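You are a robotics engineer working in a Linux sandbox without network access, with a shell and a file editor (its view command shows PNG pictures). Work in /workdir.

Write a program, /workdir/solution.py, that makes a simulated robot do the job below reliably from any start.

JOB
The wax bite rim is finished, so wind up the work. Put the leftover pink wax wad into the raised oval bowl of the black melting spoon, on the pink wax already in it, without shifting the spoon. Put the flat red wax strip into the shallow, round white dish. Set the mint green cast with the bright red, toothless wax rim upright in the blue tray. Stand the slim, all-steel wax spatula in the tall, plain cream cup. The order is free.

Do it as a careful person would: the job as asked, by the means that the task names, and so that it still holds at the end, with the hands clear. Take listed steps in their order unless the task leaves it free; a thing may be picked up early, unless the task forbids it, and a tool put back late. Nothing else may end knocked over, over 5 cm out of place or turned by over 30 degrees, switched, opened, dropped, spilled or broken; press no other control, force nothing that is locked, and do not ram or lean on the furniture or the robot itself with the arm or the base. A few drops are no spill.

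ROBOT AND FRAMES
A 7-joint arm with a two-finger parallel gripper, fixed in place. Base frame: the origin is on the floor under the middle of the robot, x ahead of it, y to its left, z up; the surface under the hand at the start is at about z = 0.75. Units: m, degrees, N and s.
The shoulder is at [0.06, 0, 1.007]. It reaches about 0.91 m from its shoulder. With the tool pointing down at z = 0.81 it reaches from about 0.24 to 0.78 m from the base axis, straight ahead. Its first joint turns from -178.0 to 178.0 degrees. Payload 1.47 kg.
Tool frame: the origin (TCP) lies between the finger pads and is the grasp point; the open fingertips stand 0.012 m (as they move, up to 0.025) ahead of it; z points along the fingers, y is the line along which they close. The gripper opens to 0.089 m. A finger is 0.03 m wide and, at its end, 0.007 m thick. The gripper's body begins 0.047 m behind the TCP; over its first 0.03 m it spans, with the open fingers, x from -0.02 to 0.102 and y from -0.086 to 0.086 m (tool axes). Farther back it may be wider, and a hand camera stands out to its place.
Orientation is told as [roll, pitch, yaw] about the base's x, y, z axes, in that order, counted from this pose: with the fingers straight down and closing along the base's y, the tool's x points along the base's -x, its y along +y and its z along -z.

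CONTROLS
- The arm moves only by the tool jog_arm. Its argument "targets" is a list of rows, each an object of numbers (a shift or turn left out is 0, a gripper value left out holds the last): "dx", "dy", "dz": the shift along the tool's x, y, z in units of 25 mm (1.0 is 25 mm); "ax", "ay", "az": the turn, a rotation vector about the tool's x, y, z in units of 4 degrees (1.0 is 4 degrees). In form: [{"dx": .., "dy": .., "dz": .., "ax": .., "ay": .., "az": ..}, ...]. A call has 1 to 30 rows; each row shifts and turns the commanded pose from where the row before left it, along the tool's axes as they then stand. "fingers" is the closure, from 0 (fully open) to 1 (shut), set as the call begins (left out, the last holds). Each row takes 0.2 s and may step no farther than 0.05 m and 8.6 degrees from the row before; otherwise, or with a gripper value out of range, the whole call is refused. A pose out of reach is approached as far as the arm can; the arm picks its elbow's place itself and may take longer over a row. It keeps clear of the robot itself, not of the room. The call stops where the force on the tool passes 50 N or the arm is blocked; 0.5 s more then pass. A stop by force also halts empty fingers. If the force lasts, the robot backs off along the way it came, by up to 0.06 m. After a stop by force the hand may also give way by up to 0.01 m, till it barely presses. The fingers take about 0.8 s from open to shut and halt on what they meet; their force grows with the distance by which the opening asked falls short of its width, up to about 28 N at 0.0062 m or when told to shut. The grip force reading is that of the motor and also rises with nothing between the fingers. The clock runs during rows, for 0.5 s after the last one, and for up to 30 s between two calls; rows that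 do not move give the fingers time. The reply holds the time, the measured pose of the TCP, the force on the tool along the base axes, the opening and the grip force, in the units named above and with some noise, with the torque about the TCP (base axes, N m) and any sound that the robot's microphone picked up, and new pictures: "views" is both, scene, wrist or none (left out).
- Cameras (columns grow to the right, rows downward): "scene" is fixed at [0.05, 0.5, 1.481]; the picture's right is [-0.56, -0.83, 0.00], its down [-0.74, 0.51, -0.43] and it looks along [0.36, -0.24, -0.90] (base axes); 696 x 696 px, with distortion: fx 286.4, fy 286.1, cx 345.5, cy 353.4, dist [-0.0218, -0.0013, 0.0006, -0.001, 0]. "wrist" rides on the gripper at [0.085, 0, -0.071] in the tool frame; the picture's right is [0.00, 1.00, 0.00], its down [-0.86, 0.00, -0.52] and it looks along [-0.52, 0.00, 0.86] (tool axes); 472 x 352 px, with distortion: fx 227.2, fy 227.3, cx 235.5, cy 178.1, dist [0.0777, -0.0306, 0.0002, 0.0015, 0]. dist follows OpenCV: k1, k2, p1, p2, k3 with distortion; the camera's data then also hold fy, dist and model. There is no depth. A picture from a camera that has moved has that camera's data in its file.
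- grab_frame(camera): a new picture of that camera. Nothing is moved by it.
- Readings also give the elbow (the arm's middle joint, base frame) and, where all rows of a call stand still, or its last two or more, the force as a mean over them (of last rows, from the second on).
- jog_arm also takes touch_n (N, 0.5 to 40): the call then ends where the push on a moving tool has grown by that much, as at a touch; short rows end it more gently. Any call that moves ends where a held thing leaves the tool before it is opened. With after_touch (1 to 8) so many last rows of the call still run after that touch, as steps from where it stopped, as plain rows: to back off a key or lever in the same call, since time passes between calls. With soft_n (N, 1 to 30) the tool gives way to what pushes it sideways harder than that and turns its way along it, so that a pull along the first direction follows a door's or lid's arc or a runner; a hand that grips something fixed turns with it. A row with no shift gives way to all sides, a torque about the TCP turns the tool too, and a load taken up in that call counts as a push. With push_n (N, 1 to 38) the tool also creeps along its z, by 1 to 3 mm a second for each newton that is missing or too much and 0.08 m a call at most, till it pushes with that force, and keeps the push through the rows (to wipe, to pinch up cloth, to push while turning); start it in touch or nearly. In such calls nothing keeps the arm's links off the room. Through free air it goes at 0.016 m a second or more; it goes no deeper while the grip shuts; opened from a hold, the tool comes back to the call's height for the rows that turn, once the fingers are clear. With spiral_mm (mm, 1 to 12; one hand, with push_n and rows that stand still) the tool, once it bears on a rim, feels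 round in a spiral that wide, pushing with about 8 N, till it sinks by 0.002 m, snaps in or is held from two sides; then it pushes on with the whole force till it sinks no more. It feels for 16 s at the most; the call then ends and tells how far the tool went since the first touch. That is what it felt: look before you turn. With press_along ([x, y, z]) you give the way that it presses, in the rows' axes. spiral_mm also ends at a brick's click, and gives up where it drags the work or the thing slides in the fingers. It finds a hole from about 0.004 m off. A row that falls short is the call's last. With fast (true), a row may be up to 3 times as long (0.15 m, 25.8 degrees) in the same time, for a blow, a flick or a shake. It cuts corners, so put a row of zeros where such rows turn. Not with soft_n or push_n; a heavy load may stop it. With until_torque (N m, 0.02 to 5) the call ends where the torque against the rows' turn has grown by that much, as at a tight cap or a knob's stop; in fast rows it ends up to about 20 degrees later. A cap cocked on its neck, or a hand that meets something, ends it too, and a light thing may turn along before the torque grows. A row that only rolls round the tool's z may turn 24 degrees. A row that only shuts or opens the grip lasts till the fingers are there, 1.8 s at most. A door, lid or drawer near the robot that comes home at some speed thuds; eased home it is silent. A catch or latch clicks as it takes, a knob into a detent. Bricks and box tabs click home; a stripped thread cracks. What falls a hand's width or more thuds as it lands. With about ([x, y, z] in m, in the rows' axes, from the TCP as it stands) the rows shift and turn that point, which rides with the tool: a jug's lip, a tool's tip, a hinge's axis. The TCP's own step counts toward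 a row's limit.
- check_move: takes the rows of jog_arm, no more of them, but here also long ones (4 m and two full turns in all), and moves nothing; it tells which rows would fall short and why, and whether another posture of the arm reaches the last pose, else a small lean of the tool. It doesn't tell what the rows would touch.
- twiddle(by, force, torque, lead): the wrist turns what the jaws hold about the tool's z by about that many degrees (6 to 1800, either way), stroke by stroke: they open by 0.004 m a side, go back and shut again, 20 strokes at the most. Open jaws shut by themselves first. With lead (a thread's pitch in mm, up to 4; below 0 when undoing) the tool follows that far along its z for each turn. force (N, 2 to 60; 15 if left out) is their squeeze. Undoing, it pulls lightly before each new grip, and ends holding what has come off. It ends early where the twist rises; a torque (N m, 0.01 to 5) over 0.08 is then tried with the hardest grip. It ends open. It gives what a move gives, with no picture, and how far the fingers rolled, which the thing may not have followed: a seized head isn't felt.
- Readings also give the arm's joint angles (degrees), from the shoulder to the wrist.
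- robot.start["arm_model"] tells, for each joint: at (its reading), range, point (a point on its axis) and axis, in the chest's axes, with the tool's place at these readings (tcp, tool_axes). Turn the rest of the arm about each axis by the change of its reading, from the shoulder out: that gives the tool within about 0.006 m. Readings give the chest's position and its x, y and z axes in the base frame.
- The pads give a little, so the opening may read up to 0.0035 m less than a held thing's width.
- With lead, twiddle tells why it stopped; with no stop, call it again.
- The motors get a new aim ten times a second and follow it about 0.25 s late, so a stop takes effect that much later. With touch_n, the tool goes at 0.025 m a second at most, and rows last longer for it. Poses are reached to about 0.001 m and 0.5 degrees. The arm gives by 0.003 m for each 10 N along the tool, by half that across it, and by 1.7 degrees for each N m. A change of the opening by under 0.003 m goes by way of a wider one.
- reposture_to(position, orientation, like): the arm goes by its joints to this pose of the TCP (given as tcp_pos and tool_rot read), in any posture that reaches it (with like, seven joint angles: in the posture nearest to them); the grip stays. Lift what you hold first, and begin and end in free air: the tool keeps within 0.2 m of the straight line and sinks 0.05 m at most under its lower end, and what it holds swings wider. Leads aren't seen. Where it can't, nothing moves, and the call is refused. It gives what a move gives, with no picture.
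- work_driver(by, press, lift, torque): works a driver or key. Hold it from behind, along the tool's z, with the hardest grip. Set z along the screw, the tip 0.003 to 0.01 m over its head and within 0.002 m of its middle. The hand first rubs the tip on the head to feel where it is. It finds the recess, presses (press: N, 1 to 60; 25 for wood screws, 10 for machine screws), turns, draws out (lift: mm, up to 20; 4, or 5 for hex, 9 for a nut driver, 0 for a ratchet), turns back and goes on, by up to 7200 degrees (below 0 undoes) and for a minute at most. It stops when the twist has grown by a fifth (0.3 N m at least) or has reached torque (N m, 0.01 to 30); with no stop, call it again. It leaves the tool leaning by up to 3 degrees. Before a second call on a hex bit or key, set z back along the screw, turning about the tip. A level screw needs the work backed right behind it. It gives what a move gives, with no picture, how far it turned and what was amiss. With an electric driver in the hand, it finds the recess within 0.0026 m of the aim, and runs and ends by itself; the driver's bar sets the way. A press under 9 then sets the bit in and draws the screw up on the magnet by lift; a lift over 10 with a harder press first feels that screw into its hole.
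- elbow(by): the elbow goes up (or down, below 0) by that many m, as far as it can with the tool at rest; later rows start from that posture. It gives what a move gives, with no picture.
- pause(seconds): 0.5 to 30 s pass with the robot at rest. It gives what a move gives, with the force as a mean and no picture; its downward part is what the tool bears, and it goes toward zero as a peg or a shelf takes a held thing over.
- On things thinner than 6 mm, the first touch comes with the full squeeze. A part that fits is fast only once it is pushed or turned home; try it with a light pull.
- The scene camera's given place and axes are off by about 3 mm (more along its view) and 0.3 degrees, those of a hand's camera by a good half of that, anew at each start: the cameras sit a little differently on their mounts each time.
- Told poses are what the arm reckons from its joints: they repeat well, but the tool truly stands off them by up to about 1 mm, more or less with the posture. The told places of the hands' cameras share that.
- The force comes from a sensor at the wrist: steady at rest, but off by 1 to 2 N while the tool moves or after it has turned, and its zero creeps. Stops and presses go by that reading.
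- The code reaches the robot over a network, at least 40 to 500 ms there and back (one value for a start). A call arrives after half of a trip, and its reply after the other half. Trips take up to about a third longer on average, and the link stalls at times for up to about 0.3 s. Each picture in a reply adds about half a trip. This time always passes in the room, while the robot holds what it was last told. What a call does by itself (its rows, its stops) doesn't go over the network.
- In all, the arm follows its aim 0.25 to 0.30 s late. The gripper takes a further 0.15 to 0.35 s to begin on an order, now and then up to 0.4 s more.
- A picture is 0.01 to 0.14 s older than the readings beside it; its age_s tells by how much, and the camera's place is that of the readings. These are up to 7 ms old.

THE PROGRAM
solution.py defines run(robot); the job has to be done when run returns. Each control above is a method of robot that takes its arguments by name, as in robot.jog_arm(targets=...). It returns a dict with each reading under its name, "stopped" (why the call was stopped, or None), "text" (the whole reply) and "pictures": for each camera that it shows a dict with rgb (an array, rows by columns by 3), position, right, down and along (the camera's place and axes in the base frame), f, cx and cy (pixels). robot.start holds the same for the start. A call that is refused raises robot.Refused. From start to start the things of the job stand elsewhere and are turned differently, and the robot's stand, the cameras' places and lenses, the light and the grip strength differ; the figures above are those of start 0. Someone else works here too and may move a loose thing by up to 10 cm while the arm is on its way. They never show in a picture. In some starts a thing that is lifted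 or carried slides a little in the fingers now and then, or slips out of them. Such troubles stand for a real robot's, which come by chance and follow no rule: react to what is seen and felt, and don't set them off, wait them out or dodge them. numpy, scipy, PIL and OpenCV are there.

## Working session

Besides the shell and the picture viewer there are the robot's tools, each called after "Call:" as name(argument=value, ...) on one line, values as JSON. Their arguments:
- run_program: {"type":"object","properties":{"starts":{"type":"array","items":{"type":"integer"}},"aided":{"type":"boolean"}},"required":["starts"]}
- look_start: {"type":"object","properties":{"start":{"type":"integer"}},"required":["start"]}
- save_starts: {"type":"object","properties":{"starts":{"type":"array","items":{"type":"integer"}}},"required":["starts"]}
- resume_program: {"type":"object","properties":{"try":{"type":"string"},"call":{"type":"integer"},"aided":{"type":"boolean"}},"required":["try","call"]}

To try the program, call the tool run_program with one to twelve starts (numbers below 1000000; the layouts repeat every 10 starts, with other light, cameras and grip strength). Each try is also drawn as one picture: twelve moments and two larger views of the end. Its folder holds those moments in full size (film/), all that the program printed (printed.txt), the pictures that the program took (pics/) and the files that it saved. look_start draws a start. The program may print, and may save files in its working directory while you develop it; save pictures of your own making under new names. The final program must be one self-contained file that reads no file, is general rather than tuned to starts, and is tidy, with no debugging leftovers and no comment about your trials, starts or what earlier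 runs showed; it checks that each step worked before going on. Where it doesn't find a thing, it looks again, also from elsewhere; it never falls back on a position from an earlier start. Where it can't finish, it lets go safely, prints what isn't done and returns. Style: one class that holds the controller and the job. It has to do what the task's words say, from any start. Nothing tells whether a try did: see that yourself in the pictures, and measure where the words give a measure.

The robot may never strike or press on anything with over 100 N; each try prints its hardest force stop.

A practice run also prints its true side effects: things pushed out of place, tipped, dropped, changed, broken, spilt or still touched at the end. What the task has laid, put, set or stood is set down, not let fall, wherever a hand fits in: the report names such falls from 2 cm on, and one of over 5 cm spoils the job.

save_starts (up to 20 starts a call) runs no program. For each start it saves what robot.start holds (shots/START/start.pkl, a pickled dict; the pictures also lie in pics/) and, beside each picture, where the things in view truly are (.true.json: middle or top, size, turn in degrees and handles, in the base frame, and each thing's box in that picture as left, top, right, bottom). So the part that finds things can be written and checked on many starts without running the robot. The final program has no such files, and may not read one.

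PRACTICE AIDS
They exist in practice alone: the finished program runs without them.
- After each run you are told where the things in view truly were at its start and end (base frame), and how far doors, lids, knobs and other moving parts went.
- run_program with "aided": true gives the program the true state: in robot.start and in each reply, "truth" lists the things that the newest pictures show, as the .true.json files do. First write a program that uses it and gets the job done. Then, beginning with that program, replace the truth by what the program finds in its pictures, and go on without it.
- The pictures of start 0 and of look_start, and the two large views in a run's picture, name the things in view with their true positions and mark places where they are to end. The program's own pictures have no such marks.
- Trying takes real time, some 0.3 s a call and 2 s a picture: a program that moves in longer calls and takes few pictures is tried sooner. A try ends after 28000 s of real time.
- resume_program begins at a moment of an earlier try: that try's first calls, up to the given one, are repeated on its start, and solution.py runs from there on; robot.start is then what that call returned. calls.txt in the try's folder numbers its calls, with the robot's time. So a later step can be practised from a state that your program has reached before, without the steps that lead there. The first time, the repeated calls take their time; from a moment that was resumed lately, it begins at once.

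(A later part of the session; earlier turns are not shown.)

View /workdir/pics/m0.png

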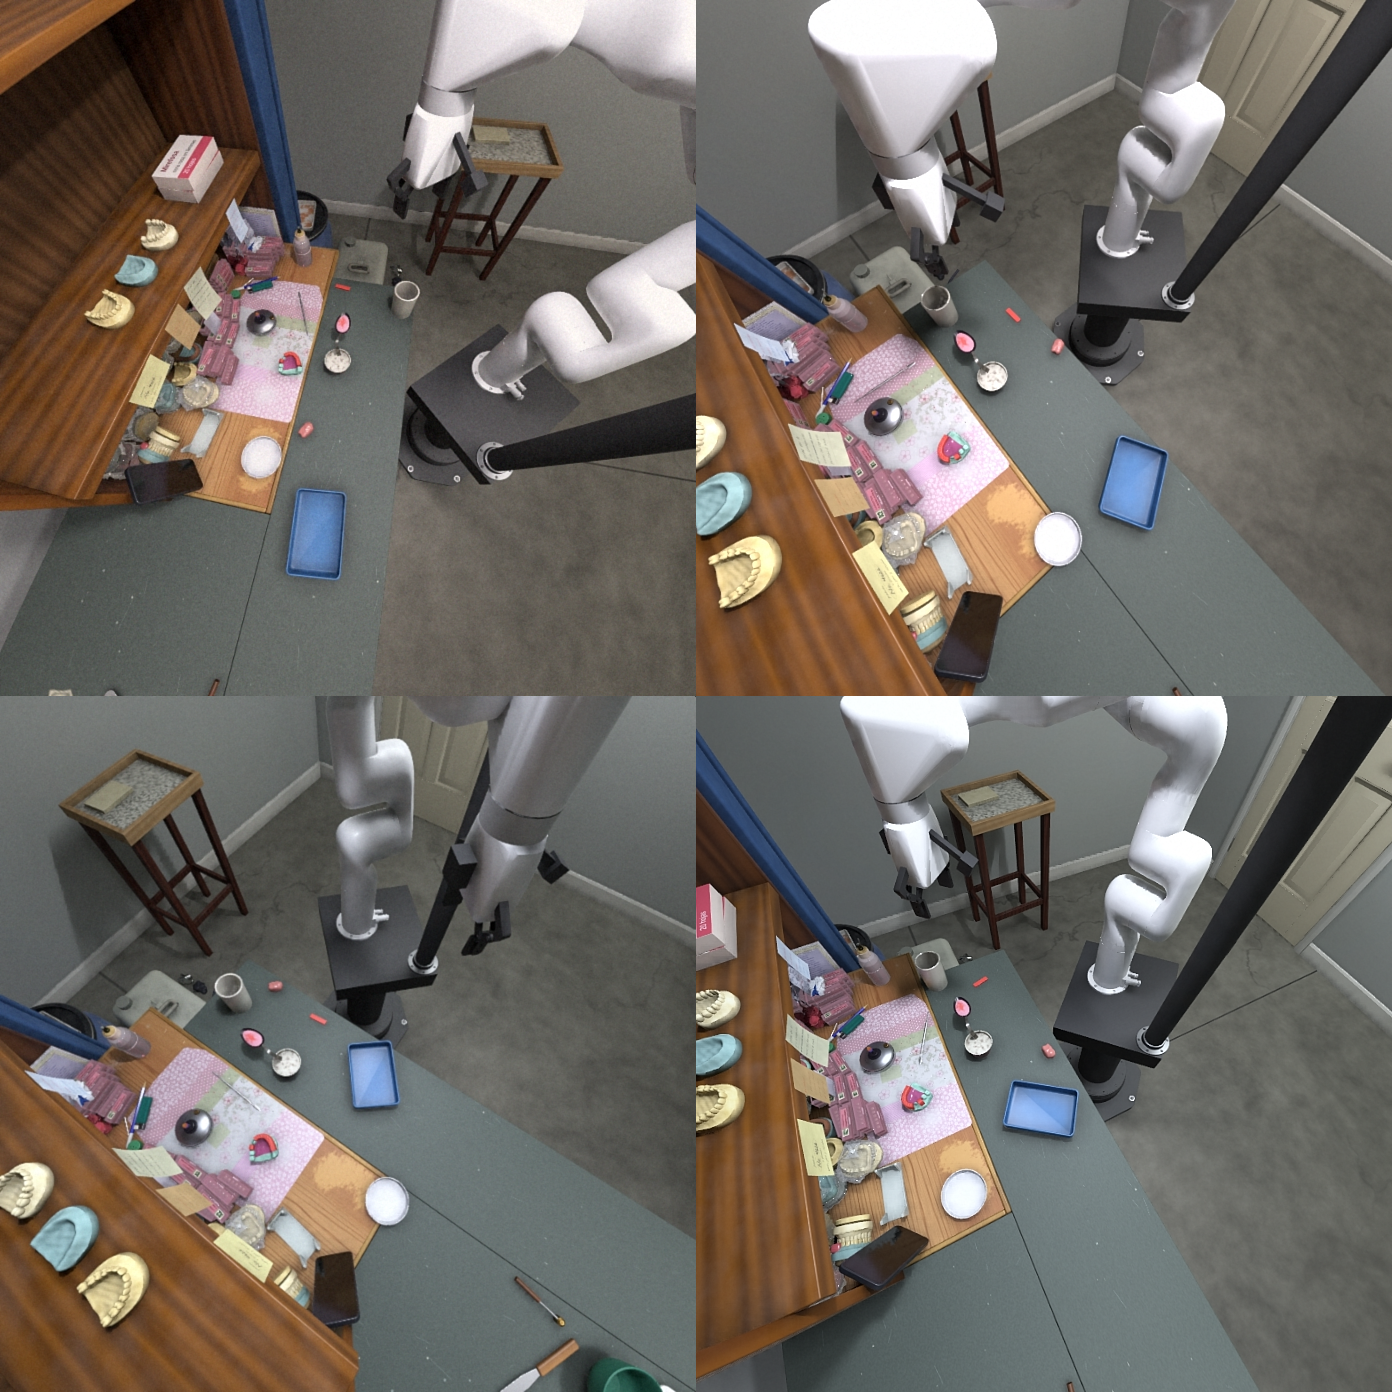

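View /workdir/pics/m1.png

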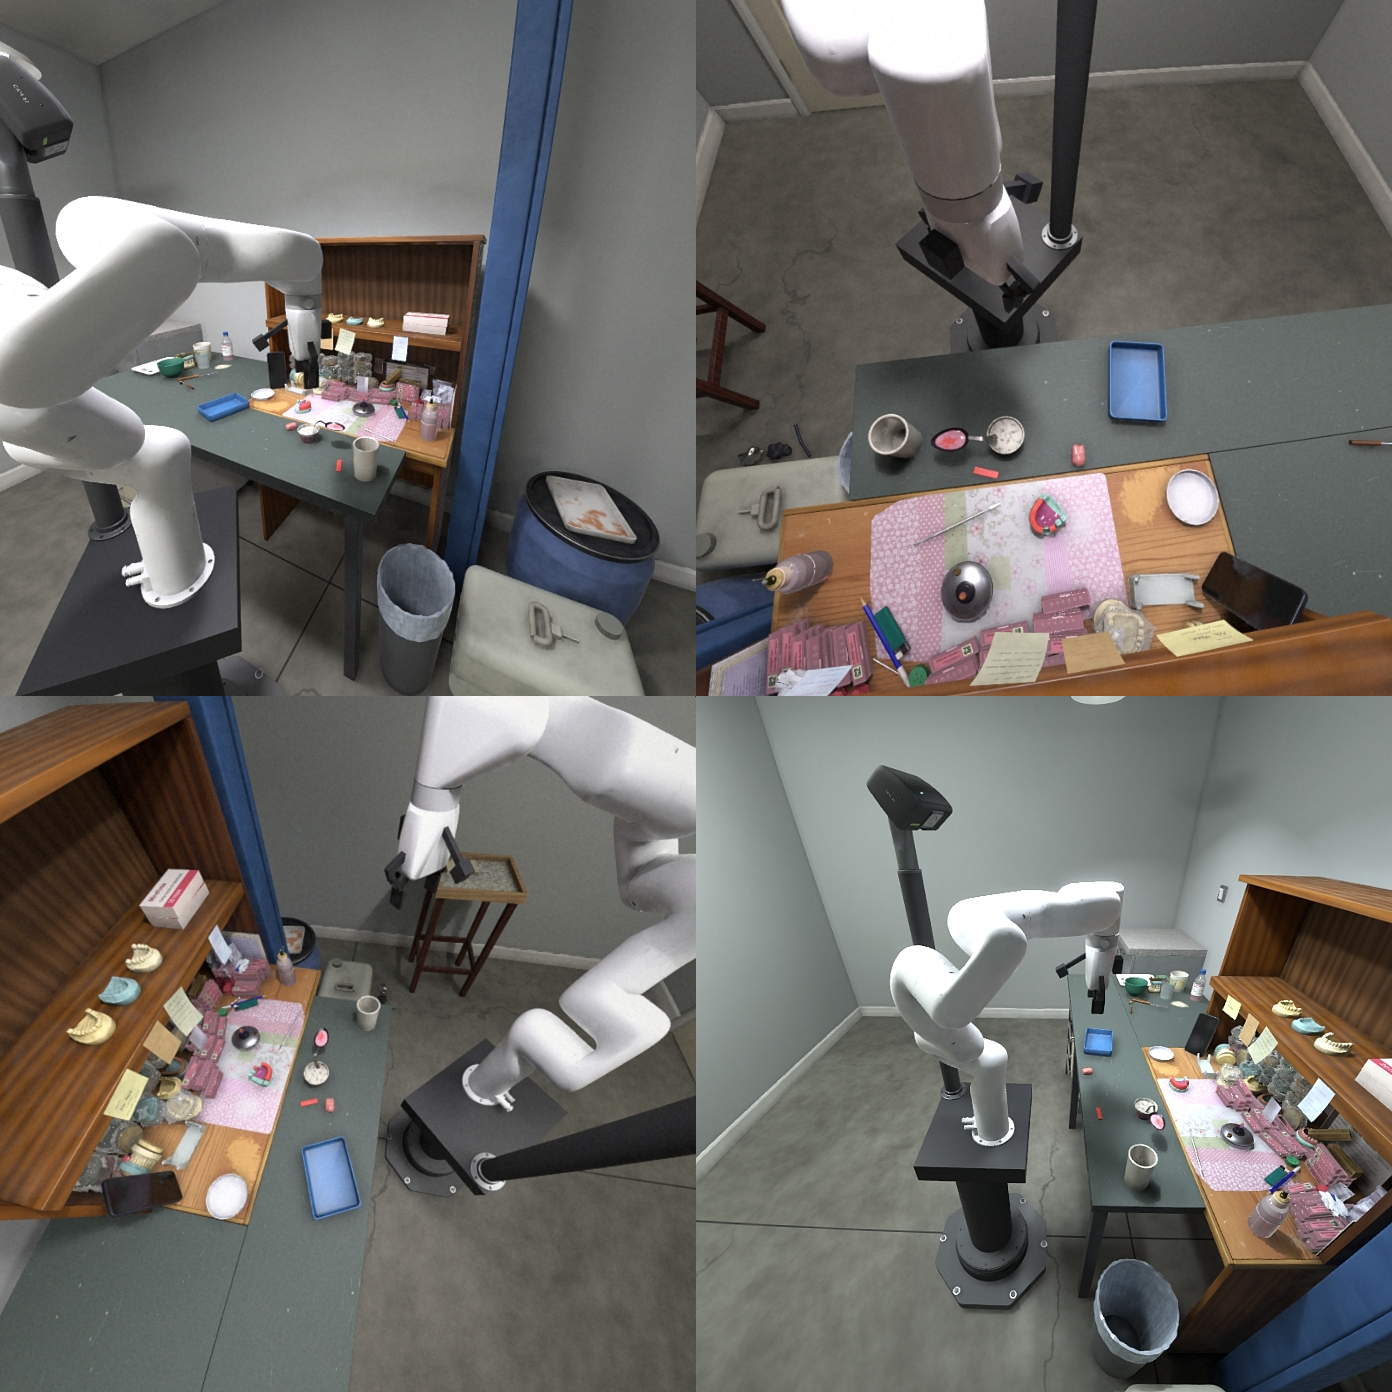

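View /workdir/pics/m2.png

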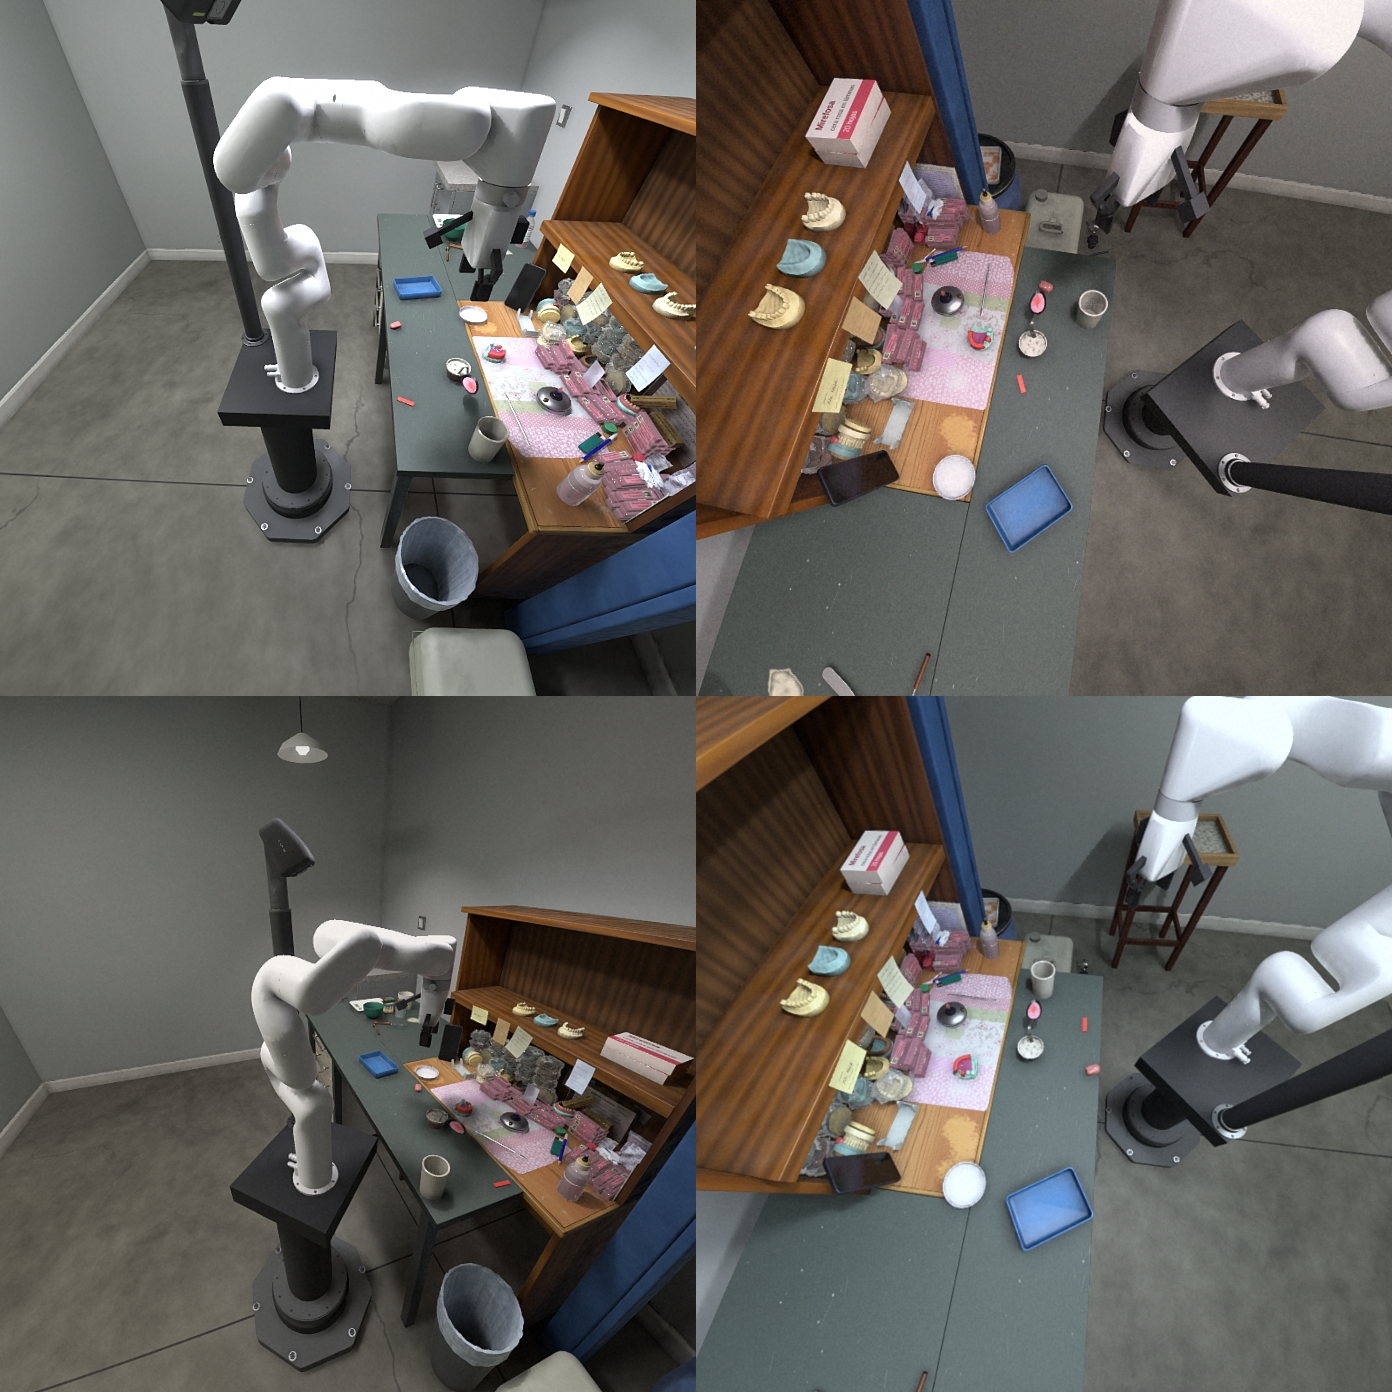

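```bash
cd /workdir; python3 -c "
import pickle,cv2,numpy as np
ims=[pickle.load(open(f'/workdir/shots/{s}/start.pkl','rb'))['pictures']['wrist']['rgb'] for s in [1,2,3,5,7,8,9,10,12,15,16,18]]
cv2.imwrite(f'/workdir/pics/w.png',np.vstack([np.hstack(ims[3*i:3*i+3]) for i in range(4)])[:,:,::-1])
for s in range(20):
  p=pickle.load(open(f'/workdir/shots/{s}/start.pkl','rb'))['pictures']['wrist']
  print(p['f'],p['fy'],p['cx'],p['cy'],p['dist'])
"
```

```text
227.2 227.3 235.5 178.1 [ 0.0777 -0.0306  0.0002  0.0015  0.    ]
227.2 227.3 235.5 178.1 [ 0.0777 -0.0306  0.0002  0.0015  0.    ]
227.2 227.3 235.5 178.1 [ 0.0777 -0.0306  0.0002  0.0015  0.    ]
227.2 227.3 235.5 178.1 [ 0.0777 -0.0306  0.0002  0.0015  0.    ]
227.2 227.3 235.5 178.1 [ 0.0777 -0.0306  0.0002  0.0015  0.    ]
227.2 227.3 235.5 178.1 [ 0.0777 -0.0306  0.0002  0.0015  0.    ]
227.2 227.3 235.5 178.1 [ 0.0777 -0.0306  0.0002  0.0015  0.    ]
227.2 227.3 235.5 178.1 [ 0.0777 -0.0306  0.0002  0.0015  0.    ]
227.2 227.3 235.5 178.1 [ 0.0777 -0.0306  0.0002  0.0015  0.    ]
227.2 227.3 235.5 178.1 [ 0.0777 -0.0306  0.0002  0.0015  0.    ]
227.2 227.3 235.5 178.1 [ 0.0777 -0.0306  0.0002  0.0015  0.    ]
227.2 227.3 235.5 178.1 [ 0.0777 -0.0306  0.0002  0.0015  0.    ]
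227.2 227.3 235.5 178.1 [ 0.0777 -0.0306  0.0002  0.0015  0.    ]
227.2 227.3 235.5 178.1 [ 0.0777 -0.0306  0.0002  0.0015  0.    ]
227.2 227.3 235.5 178.1 [ 0.0777 -0.0306  0.0002  0.0015  0.    ]
227.2 227.3 235.5 178.1 [ 0.0777 -0.0306  0.0002  0.0015  0.    ]
227.2 227.3 235.5 178.1 [ 0.0777 -0.0306  0.0002  0.0015  0.    ]
227.2 227.3 235.5 178.1 [ 0.0777 -0.0306  0.0002  0.0015  0.    ]
227.2 227.3 235.5 178.1 [ 0.0777 -0.0306  0.0002  0.0015  0.    ]
227.2 227.3 235.5 178.1 [ 0.0777 -0.0306  0.0002  0.0015  0.    ]
```

View /workdir/pics/w.png

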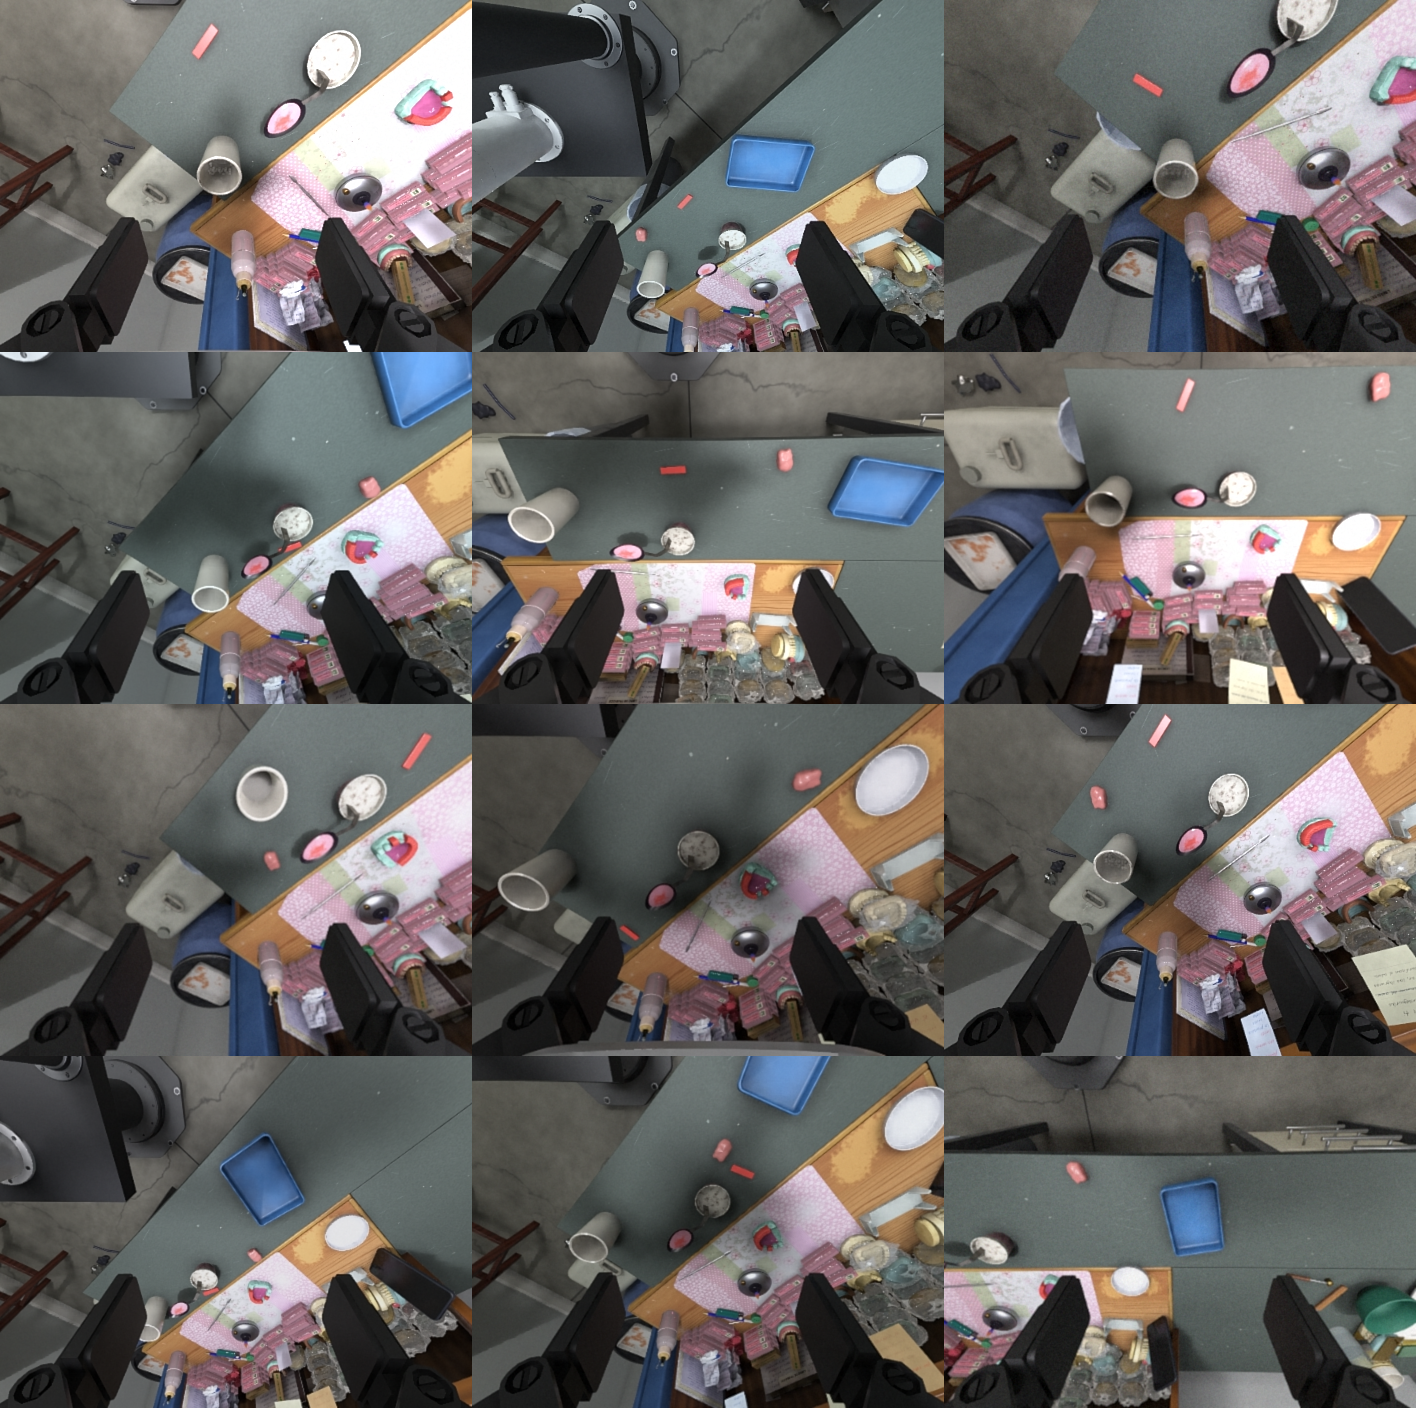

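Call:
look_start(start=5)

```text
time: 0.0
tcp_pos: [0.237, 0.2807, 1.0683]
tool_rot: [-0.1, 0.0, 0.1]
contact_force: [0.0, 0.0, 0.0]
torque: [0.0, 0.0, 0.0]
finger_gap: 0.0887
gripper_force: 0.2
joint angles: [57.3, -28.5, 0.3, 127.1, 0.1, 81.5, -122.5]
elbow: [0.009, -0.0788, 1.2891]
chest position: [-0.0001, -0.0, 1.007]
chest axes: [[1.0, 0.0004, 0.0], [-0.0004, 1.0, 0.0], [0.0, 0.0, 1.0]]
pictures: runs/002_start5/pics/000_scene.png, runs/002_start5/pics/000_wrist.png
```

```bash
mkdir -p /workdir/dev; cd /workdir; cat > dev/base.py <<'EOF'
import numpy as np, cv2, pickle, time
from scipy.spatial.transform import Rotation as Rot
DOWN=np.diag([-1.,1,-1]); SH=np.array([0.06,0,1.007])
def wrap(a): return (a+180)%360-180
def Rz(a): return Rot.from_euler('z',a,degrees=True).as_matrix()
def orient(yaw,lean=(0,0)):
    return Rot.from_rotvec([lean[1],-lean[0],0],degrees=True).as_matrix()@Rz(yaw)@DOWN
def split(R):
    z=R[:,2]; a=np.degrees(np.arccos(np.clip(-z[2],-1,1))); n=np.hypot(z[0],z[1])
    lean=z[:2]/n*a if n>1e-9 else np.zeros(2)
    Q=Rot.from_rotvec([lean[1],-lean[0],0],degrees=True).as_matrix().T@R@DOWN
    return np.degrees(np.arctan2(Q[1,0],Q[0,0])),lean
def azim(p): return np.degrees(np.arctan2(p[1]-SH[1],p[0]-SH[0]))
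def uv(a): return np.array([np.cos(np.radians(a)),np.sin(np.radians(a))])
CAM=np.array([0.085,0,-0.071]); ALONG=np.array([-0.5175,0,0.8557])
class B:
    def __init__(s,robot):
        s.r=robot; s.s=robot.start; s.shots=[]
    @property
    def p(s): return np.array(s.s['tcp_pos'])
    @property
    def R(s): return Rot.from_euler('xyz',s.s['tool_rot'],degrees=True).as_matrix()@DOWN
    def rows(s,poses):
        p,R=s.p,s.R; out=[]
        for q,Q in poses:
            d=R.T@(q-p)/0.025; a=Rot.from_matrix(R.T@Q).as_rotvec(degrees=True)/4
            out.append(dict(zip(('dx','dy','dz','ax','ay','az'),map(float,[*d,*a])))); p,R=q,Q
        return out
    def jog(s,rows,**k):
        v=k.pop('views','none')
        for i in range(0,len(rows),30):
            s.s=s.r.jog_arm(targets=rows[i:i+30],views=v if i+30>=len(rows) else 'none',**k)
            if s.s['stopped']: print('stopped',s.s['stopped']); break
        return s.s
    def go(s,q,Q,**k):
        p,R=s.p,s.R; y0,l0=split(R); y1,l1=split(Q); a0,a1=azim(p),azim(q)
        j7=s.s['joint angles'][6]
        s0=-j7+wrap(y0-a0+180+j7); s1=wrap(y1-a1+180)
        r0,r1=np.hypot(*(p-SH)[:2]),np.hypot(*(q-SH)[:2])
        def at(t):
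            a=a0+(a1-a0)*t; r=r0+(r1-r0)*t
            return np.array([*(SH[:2]+r*uv(a)),p[2]+(q[2]-p[2])*t]),orient(s0+(s1-s0)*t+a-180,l0+(l1-l0)*t)
        n=1
        while True:
            rows=s.rows([at((i+1)/n) for i in range(n)])
            if all(np.linalg.norm([r['dx'],r['dy'],r['dz']])<1.8 and np.linalg.norm([r['ax'],r['ay'],r['az']])<2.05 for r in rows): break
            n+=1
        s.jog(rows+[{}],**k)
        print('go err',np.round((s.p-q)*1000,1),np.round(Rot.from_matrix(s.R.T@Q).as_rotvec(degrees=True),1),s.s['joint angles'],s.s['time'])
    def view(s,target,dist,spin,lean,tag,views='wrist',**k):
        a=azim(target); Q=orient(spin+a-180,lean*uv(a))
        q=np.array(target)-Q@(CAM+ALONG*dist)
        s.go(q,Q,views=views,**k); s.shots.append((tag,s.s))
    def save(s): pickle.dump(s.shots,open('shots.pkl','wb'))
EOF
cat dev/base.py > solution.py; cat >> solution.py <<'EOF'
def run(robot):
    b=B(robot)
    tr=robot.start['truth']
    print(type(tr), str(tr)[:300])
    things=tr['things'] if isinstance(tr,dict) else tr
    T={t['name']:np.array(t.get('centre',t.get('top'))) for t in things}
    b.view([*(SH[:2]+0.48*uv(45)),0.75],0.42,0,31,'survey',views='both')
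    print(b.s['text']); print(b.s.keys())
    for n in ['pink wax wad','red wax strip','melting spoon bowl','instrument cup','steel wax spatula','mint cast with wax rim','white plastic dish','finished tray']:
        t=T[n].copy()
        b.view(t,1.02-t[2],0,31,n)
    for n in ['mint cast with wax rim','pink wax wad','melting spoon bowl']:
        t=T[n]; a=azim(t)
        b.go(np.array([*t[:2],0.93]),orient(a-180))
        for sp in (-135,-45,45,135):
            b.go(np.array([*t[:2],t[2]+0.05]),orient(a-180+sp),views='both' if sp in(-45,45) and n[0]=='p' else 'wrist'); b.shots.append((n,b.s))
        b.go(np.array([*t[:2],0.93]),b.R)
    t=np.array([0.25,0.38]); Q=orient(azim(t)-180+90)
    b.go(np.array([*t,0.93]),Q)
    b.go(np.array([*t,0.80]),Q)
    for f in (1,0.9,0.75,0.6,0.45,0.3,0.15,0):
        b.go(np.array([*t,0.785]),Q,fingers=f)
        b.jog([{}]*3,views='wrist'); b.shots.append(('f',b.s))
        b.jog([{'dz':0.06}]*20,touch_n=2)
        print('touch',f,b.s['finger_gap'],b.s['tcp_pos'],b.s['contact_force'],b.s['gripper_force'])
        b.jog([{'dz':-0.6}])
    b.go(np.array([*t,0.93]),Q)
    b.save()
EOF
```

```text
(no output)
```

Call:
run_program(starts=[5], aided=true)

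```text
start 5: the program ran to its end; ended at 145 s after 62 calls; force stops 0; side effects: none; picture: runs/003_start5/film.png
truly, at the start (base frame, m): pink wax wad middle [0.298, 0.51, 0.76], turned -51.0 degrees; melting spoon bowl top [0.422, 0.317, 0.815], turned -45.0 degrees; red wax strip middle [0.428, 0.393, 0.752], turned -64.0 degrees; white plastic dish middle [0.23, 0.717, 0.758], turned -97.0 degrees; mint cast with wax rim middle [0.419, 0.526, 0.766], turned 79.0 degrees; finished tray top [0.109, 0.518, 0.754], turned 34.0 degrees; steel wax spatula middle [0.526, 0.41, 0.754], turned 153.0 degrees; instrument cup middle [0.479, 0.234, 0.798], turned -135.0 degrees; wax melting spoon middle [0.387, 0.349, 0.787], turned -45.0 degrees; blue job tray middle [0.109, 0.518, 0.765], turned 34.0 degrees; cream note middle [0.539, 0.571, 1.012], turned -45.0 degrees; beige note middle [0.488, 0.633, 1.012], turned -45.0 degrees
truly, at the end (base frame, m): pink wax wad middle [0.298, 0.51, 0.76], turned -51.0 degrees; melting spoon bowl top [0.422, 0.317, 0.815], turned -45.0 degrees; red wax strip middle [0.428, 0.393, 0.752], turned -64.0 degrees; white plastic dish middle [0.23, 0.717, 0.758], turned -97.0 degrees; mint cast with wax rim middle [0.419, 0.526, 0.766], turned 79.0 degrees; finished tray top [0.109, 0.518, 0.754], turned 34.0 degrees; steel wax spatula middle [0.526, 0.41, 0.754], turned 153.0 degrees; instrument cup middle [0.479, 0.234, 0.798], turned -135.0 degrees; wax melting spoon middle [0.387, 0.349, 0.787], turned -45.0 degrees; blue job tray middle [0.109, 0.518, 0.765], turned 34.0 degrees; oilcloth mat middle [0.533, 0.506, 0.75], turned -45.0 degrees; beige note middle [0.488, 0.633, 1.012], turned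 -45.0 degrees; cream note middle [0.539, 0.571, 1.012], turned -45.0 degrees; yellow note middle [0.406, 0.715, 1.027], turned -45.0 degrees; tooth case lid middle [0.5, 0.631, 0.78], turned to -0.0 degrees (shut 0.0, open 150.0); wick holder middle [0.59, 0.492, 0.777], turned -45.0 degrees
truly, parts that move: tooth case lid turns from 0 (shut) to 150 (open) degrees: -0 at the start, -0 to -0 on the way, -0 at the end; tooth case lid turns from 0 (shut) to 150 (open) degrees: -0 at the start, -0 to -0 on the way, -0 at the end; tooth case lid turns from 0 (shut) to 150 (open) degrees: -0 at the start, -0 to -0 on the way, -0 at the end; tooth case lid turns from 0 (shut) to 150 (open) degrees: -0 at the start, -0 to -0 on the way, -0 at the end; tooth case lid turns from 0 (shut) to 150 (open) degrees: -0 at the start, -0 to -0 on the way, -0 at the end
36.5, -65.5] 87.0
stopped stopped in row 9: the force on the tool changed by as much as was asked; the commanded pose now lies on the row's line, as far along as the tool got
touch 1 0.0 [0.2493, 0.3799, 0.7743] [0.2, 0.0, 0.3] 19.5
go err [ 0.3  0.7 -0.3] [-0.   0.1 -0.1] [2.1, 22.5, 59.8, 136.4, -33.7, 36.7, -65.4] 93.9
stopped stopped in row 9: the force on the tool changed by as much as was asked; the commanded pose now lies on the row's line, as far along as the tool got
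touch 0.9 0.0081 [0.2502, 0.3806, 0.7748] [-0.1, -0.2, 0.4] 0.1
go err [-0.1  0.1  0.2] [ 0.   0.  -0.1] [1.9, 22.3, 59.9, 136.5, -33.4, 36.7, -65.5] 100.8
stopped stopped in row 9: the force on the tool changed by as much as was asked; the commanded pose now lies on the row's line, as far along as the tool got
touch 0.75 0.022 [0.2502, 0.3812, 0.775] [0.3, -0.2, 0.7] 0.0
go err [ 0.3 -0.1  0.9] [ 0.   0.  -0.1] [1.8, 22.1, 60.0, 136.6, -33.1, 36.7, -65.8] 107.2
stopped stopped in row 10: the force on the tool changed by as much as was asked; the commanded pose now lies on the row's line, as far along as the tool got
touch 0.6 0.036 [0.2504, 0.3806, 0.7745] [-0.1, 0.1, 0.6] 0.0
go err [0.3 0.2 0.1] [ 0.2 -0.4  0.3] [1.4, 22.2, 60.1, 136.8, -33.0, 36.2, -66.6] 114.2
stopped stopped in row 10: the force on the tool changed by as much as was asked; the commanded pose now lies on the row's line, as far along as the tool got
touch 0.45 0.0487 [0.2503, 0.3803, 0.7729] [-0.1, 0.0, 0.4] 0.0
go err [0.8 0.7 0.6] [-0.   0.1 -0.1] [2.2, 22.2, 59.6, 136.4, -33.1, 36.7, -65.8] 121.3
stopped stopped in row 12: the force on the tool changed by as much as was asked; the commanded pose now lies on the row's line, as far along as the tool got
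touch 0.3 0.0621 [0.2504, 0.381, 0.7703] [0.2, -0.1, 0.6] 0.0
go err [0.2 0.6 0.3] [-0.3 -0.  -0.1] [2.4, 22.3, 59.5, 136.3, -32.9, 36.9, -66.0] 128.3
stopped stopped in row 14: the force on the tool changed by as much as was asked; the commanded pose now lies on the row's line, as far along as the tool got
touch 0.15 0.076 [0.2497, 0.3805, 0.7668] [0.1, -0.3, 0.8] 0.1
go err [ 0.4 -0.3  0.6] [0.2 0.2 0.4] [2.1, 21.8, 59.7, 136.8, -33.0, 36.3, -66.3] 136.1
stopped stopped in row 17: the force on the tool changed by as much as was asked; the commanded pose now lies on the row's line, as far along as the tool got
touch 0 0.0887 [0.2496, 0.38, 0.7621] [-0.1, -0.2, 0.7] 0.0
go err [ 1.2  0.  -0.3] [ 0.  -0.1 -0.1] [-43.1, 17.9, 110.4, 129.1, -19.5, 58.8, -74.7] 144.7
```

```bash
cd /workdir; ls runs/003_start5 runs/003_start5/pics | head -30; head -48 runs/003_start5/printed.txt | cut -c1-220; cat > dev/mont.py <<'EOF'
import numpy as np, cv2
def mont(ims,cols,path,scale=1):
    ims=[cv2.resize(i,None,fx=scale,fy=scale,interpolation=cv2.INTER_CUBIC if scale>1 else cv2.INTER_AREA) if scale!=1 else i for i in ims]
    h=max(i.shape[0] for i in ims); w=max(i.shape[1] for i in ims); rows=-(-len(ims)//cols)
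    out=np.zeros((h*rows,w*cols,3),np.uint8)
    for k,i in enumerate(ims):
        if i.ndim==2: i=np.dstack([i]*3)
        out[k//cols*h:k//cols*h+i.shape[0],k%cols*w:k%cols*w+i.shape[1]]=i
    cv2.imwrite(path,out[:,:,::-1])
EOF
cd dev; python3 -c "
import pickle
from mont import *
S=pickle.load(open('../runs/003_start5/shots.pkl','rb'))
w=[s['pictures']['wrist']['rgb'] for t,s in S]
mont(w[:9],3,'../pics/a.png'); mont(w[9:21],3,'../pics/b.png')
mont([s['pictures']['scene']['rgb'] for t,s in S if 'scene' in s['pictures']][1:],2,'../pics/c.png')
"
```

```text
runs/003_start5:
calls.txt
film
film.png
pics
printed.txt
shots.pkl
solution.py

runs/003_start5/pics:
000_scene.json
000_scene.png
000_wrist.json
000_wrist.png
001_scene.json
001_scene.png
001_wrist.json
001_wrist.png
002_wrist.json
002_wrist.png
003_wrist.json
003_wrist.png
004_wrist.json
004_wrist.png
006_wrist.json
006_wrist.png
007_wrist.json
007_wrist.png
008_wrist.json
008_wrist.png
<class 'list'> [{'name': 'pink wax wad', 'centre': [0.298, 0.51, 0.76], 'size': [0.026, 0.04, 0.02], 'yaw': -51.0, 'tilt': 0, 'foot_top_z': [0.75, 0.77]}, {'name': 'melting spoon bowl', 'top': [0.422, 0.317, 0.815], 'siz
go err [ 0.9 -0.3 -0.4] [ 0.1  0.1 -0.2] [26.1, -29.8, 16.7, 139.4, 14.7, 39.0, -10.8] 4.3
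time: 4.3
tcp_pos: [0.3755, 0.3143, 1.065]
tool_rot: [0.0, 30.9, -135.2]
contact_force: [0.1, 0.1, 0.1]
torque: [-0.01, 0.03, 0.01]
finger_gap: 0.0887
gripper_force: 0.0
joint angles: [26.1, -29.8, 16.7, 139.4, 14.7, 39.0, -10.8]
elbow: [-0.038, -0.0311, 1.286]
joints allow a turn about the tool's z of: [180.0, -220.0]
chest position: [-0.0001, -0.0, 1.007]
chest axes: [[1.0, 0.0, 0.0], [0.0, 1.0, 0.0], [0.0, 0.0, 1.0]]
dict_keys(['stopped', 'text', 'time', 'tcp_pos', 'tool_rot', 'contact_force', 'torque', 'finger_gap', 'gripper_force', 'joint angles', 'elbow', "joints allow a turn about the tool's z of", 'chest position', 'chest axes',
go err [-1.3  0.1 -0.3] [-0.3 -0.2  0.1] [30.9, 0.5, 34.2, 139.6, 0.1, 8.8, -0.2] 6.9
go err [ 0.6 -0.4  1. ] [ 0.1  0.1 -0.1] [22.9, -4.2, 24.8, 144.1, 6.6, 8.9, -4.9] 8.8
go err [-0.6  0.6  0. ] [ 0.  -0.   0.2] [26.3, -15.2, 18.0, 155.0, 17.5, 8.9, -13.0] 10.3
go err [ 0.1 -0.5  0. ] [ 0.1  0.  -0.2] [16.9, -15.4, 14.7, 155.4, 14.3, 8.8, -10.3] 12.1
go err [-0.2  0.3  0.4] [-0.2  0.   0.2] [18.3, 11.0, 22.4, 126.7, -13.1, 12.3, 9.5] 14.2
go err [ 0.5  0.9 -0.1] [ 0.4  0.  -0.2] [30.2, 14.4, 24.8, 122.5, -20.3, 14.1, 15.7] 16.2
go err [-0.6 -0.9  0.1] [-0.2 -0.2 -0.2] [53.1, 32.6, 26.7, 97.2, -29.3, 24.0, 19.5] 18.7
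go err [ 1.  -0.7  0.1] [-0.1  0.   0.1] [43.4, -9.4, 44.4, 146.9, 25.9, 9.8, -19.8] 21.1
go err [0.1 0.3 0.5] [ 0.3 -0.   0.2] [38.0, 37.9, 26.6, 73.3, -17.0, 72.6, 8.9] 24.0
go err [0.1 1.  0.7] [ 0.2 -0.1 -0.2] [55.4, 42.0, 0.5, 81.8, -0.3, 56.4, 135.3] 28.4
go err [-0.4 -0.7 -0.8] [-0.  -0.1  0. ] [43.3, 42.8, 16.7, 82.6, -13.6, 56.6, 52.7] 31.7
go err [0.2 0.4 0.2] [-0.2 -0.1  0.1] [32.5, 46.8, 32.5, 81.3, -26.7, 59.8, -30.5] 35.1
go err [0.6 0.2 0.8] [ 0.1  0.  -0.2] [23.2, 52.8, 47.8, 80.3, -40.6, 64.7, -113.5] 38.4
go err [-0.7 -0.4  0.2] [ 0.1 -0.   0. ] [23.7, 45.5, 51.4, 72.7, -34.7, 77.3, -116.9] 40.1
go err [ 0.2 -0.5 -0.8] [ 0.3 -0.   0.2] [34.2, 23.3, 36.4, 97.7, -15.5, 64.0, 10.1] 44.3
go err [-0.1  0.1 -0.2] [ 0.1  0.  -0.1] [53.9, 29.3, 12.4, 105.1, -8.2, 46.5, 140.5] 48.8
go err [-0.2  0.2  0.2] [-0.1 -0.1  0.1] [40.2, 31.8, 28.0, 104.9, -19.4, 47.9, 57.7] 52.1
go err [-0.2  0.9  0.4] [-0.  -0.3  0. ] [26.5, 37.9, 44.8, 103.8, -33.0, 51.9, -23.8] 55.5
go err [ 0.1 -0.8  0.5] [-0.2  0.   0. ] [16.6, 47.1, 59.3, 102.3, -47.1, 59.5, -105.8] 59.0
go err [0.1 0.6 0.1] [0. 0. 0.] [12.6, 39.1, 68.7, 95.5, -38.1, 72.6, -110.8] 60.8
go err [ 0.  -0.7  0.5] [-0.1  0.2 -0.2] [-5.5, 6.4, 48.0, 117.9, -5.5, 58.0, 4.3] 65.8
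go err [-0.4 -0.7 -1. ] [0.  0.1 0.1] [10.2, 11.2, 31.8, 123.2, -7.9, 47.5, 140.6] 70.2
go err [0.5 0.2 0.4] [-0.1 -0.1  0.1] [-3.9, 13.8, 46.7, 122.8, -13.5, 48.3, 54.7] 73.5
go err [0.4 0.7 0.2] [0.1 0.4 0.1] [-16.4, 19.4, 60.8, 121.9, -22.5, 50.8, -28.6] 76.8
go err [-0.2 -0.4  0.7] [ 0.2  0.1 -0.2] [-28.9, 32.9, 76.6, 121.0, -38.9, 57.1, -107.2] 80.2
go err [-0.3 -0.4 -0.7] [0. 0. 0.] [-35.7, 30.3, 86.7, 116.7, -33.6, 65.3, -110.1] 81.7
go err [-0.1  0.   1.1] [-0.2 -0.1 -0. ] [-40.1, 20.7, 108.4, 128.8, -22.6, 60.3, -72.2] 83.7
go err [ 0.8  0.9 -0.3] [ 0.1  0.  -0. ] [-1.4, 20.3, 63.8, 136.4, -30.3, 38.3, -67.9] 85.3
go err [ 0.  -0.5 -0.3] [-0.   0.1 -0.1] [1.7, 22.3, 60.1, 136.7, -33.6, 36.5, -65.5] 87.0
stopped stopped in row 9: the force on the tool changed by as much as was asked; the commanded pose now lies on the row's line, as far along as the tool got
touch 1 0.0 [0.2493, 0.3799, 0.7743] [0.2, 0.0, 0.3] 19.5
go err [ 0.3  0.7 -0.3] [-0.   0.1 -0.1] [2.1, 22.5, 59.8, 136.4, -33.7, 36.7, -65.4] 93.9
stopped stopped in row 9: the force on the tool changed by as much as was asked; the commanded pose now lies on the row's line, as far along as the tool got
```

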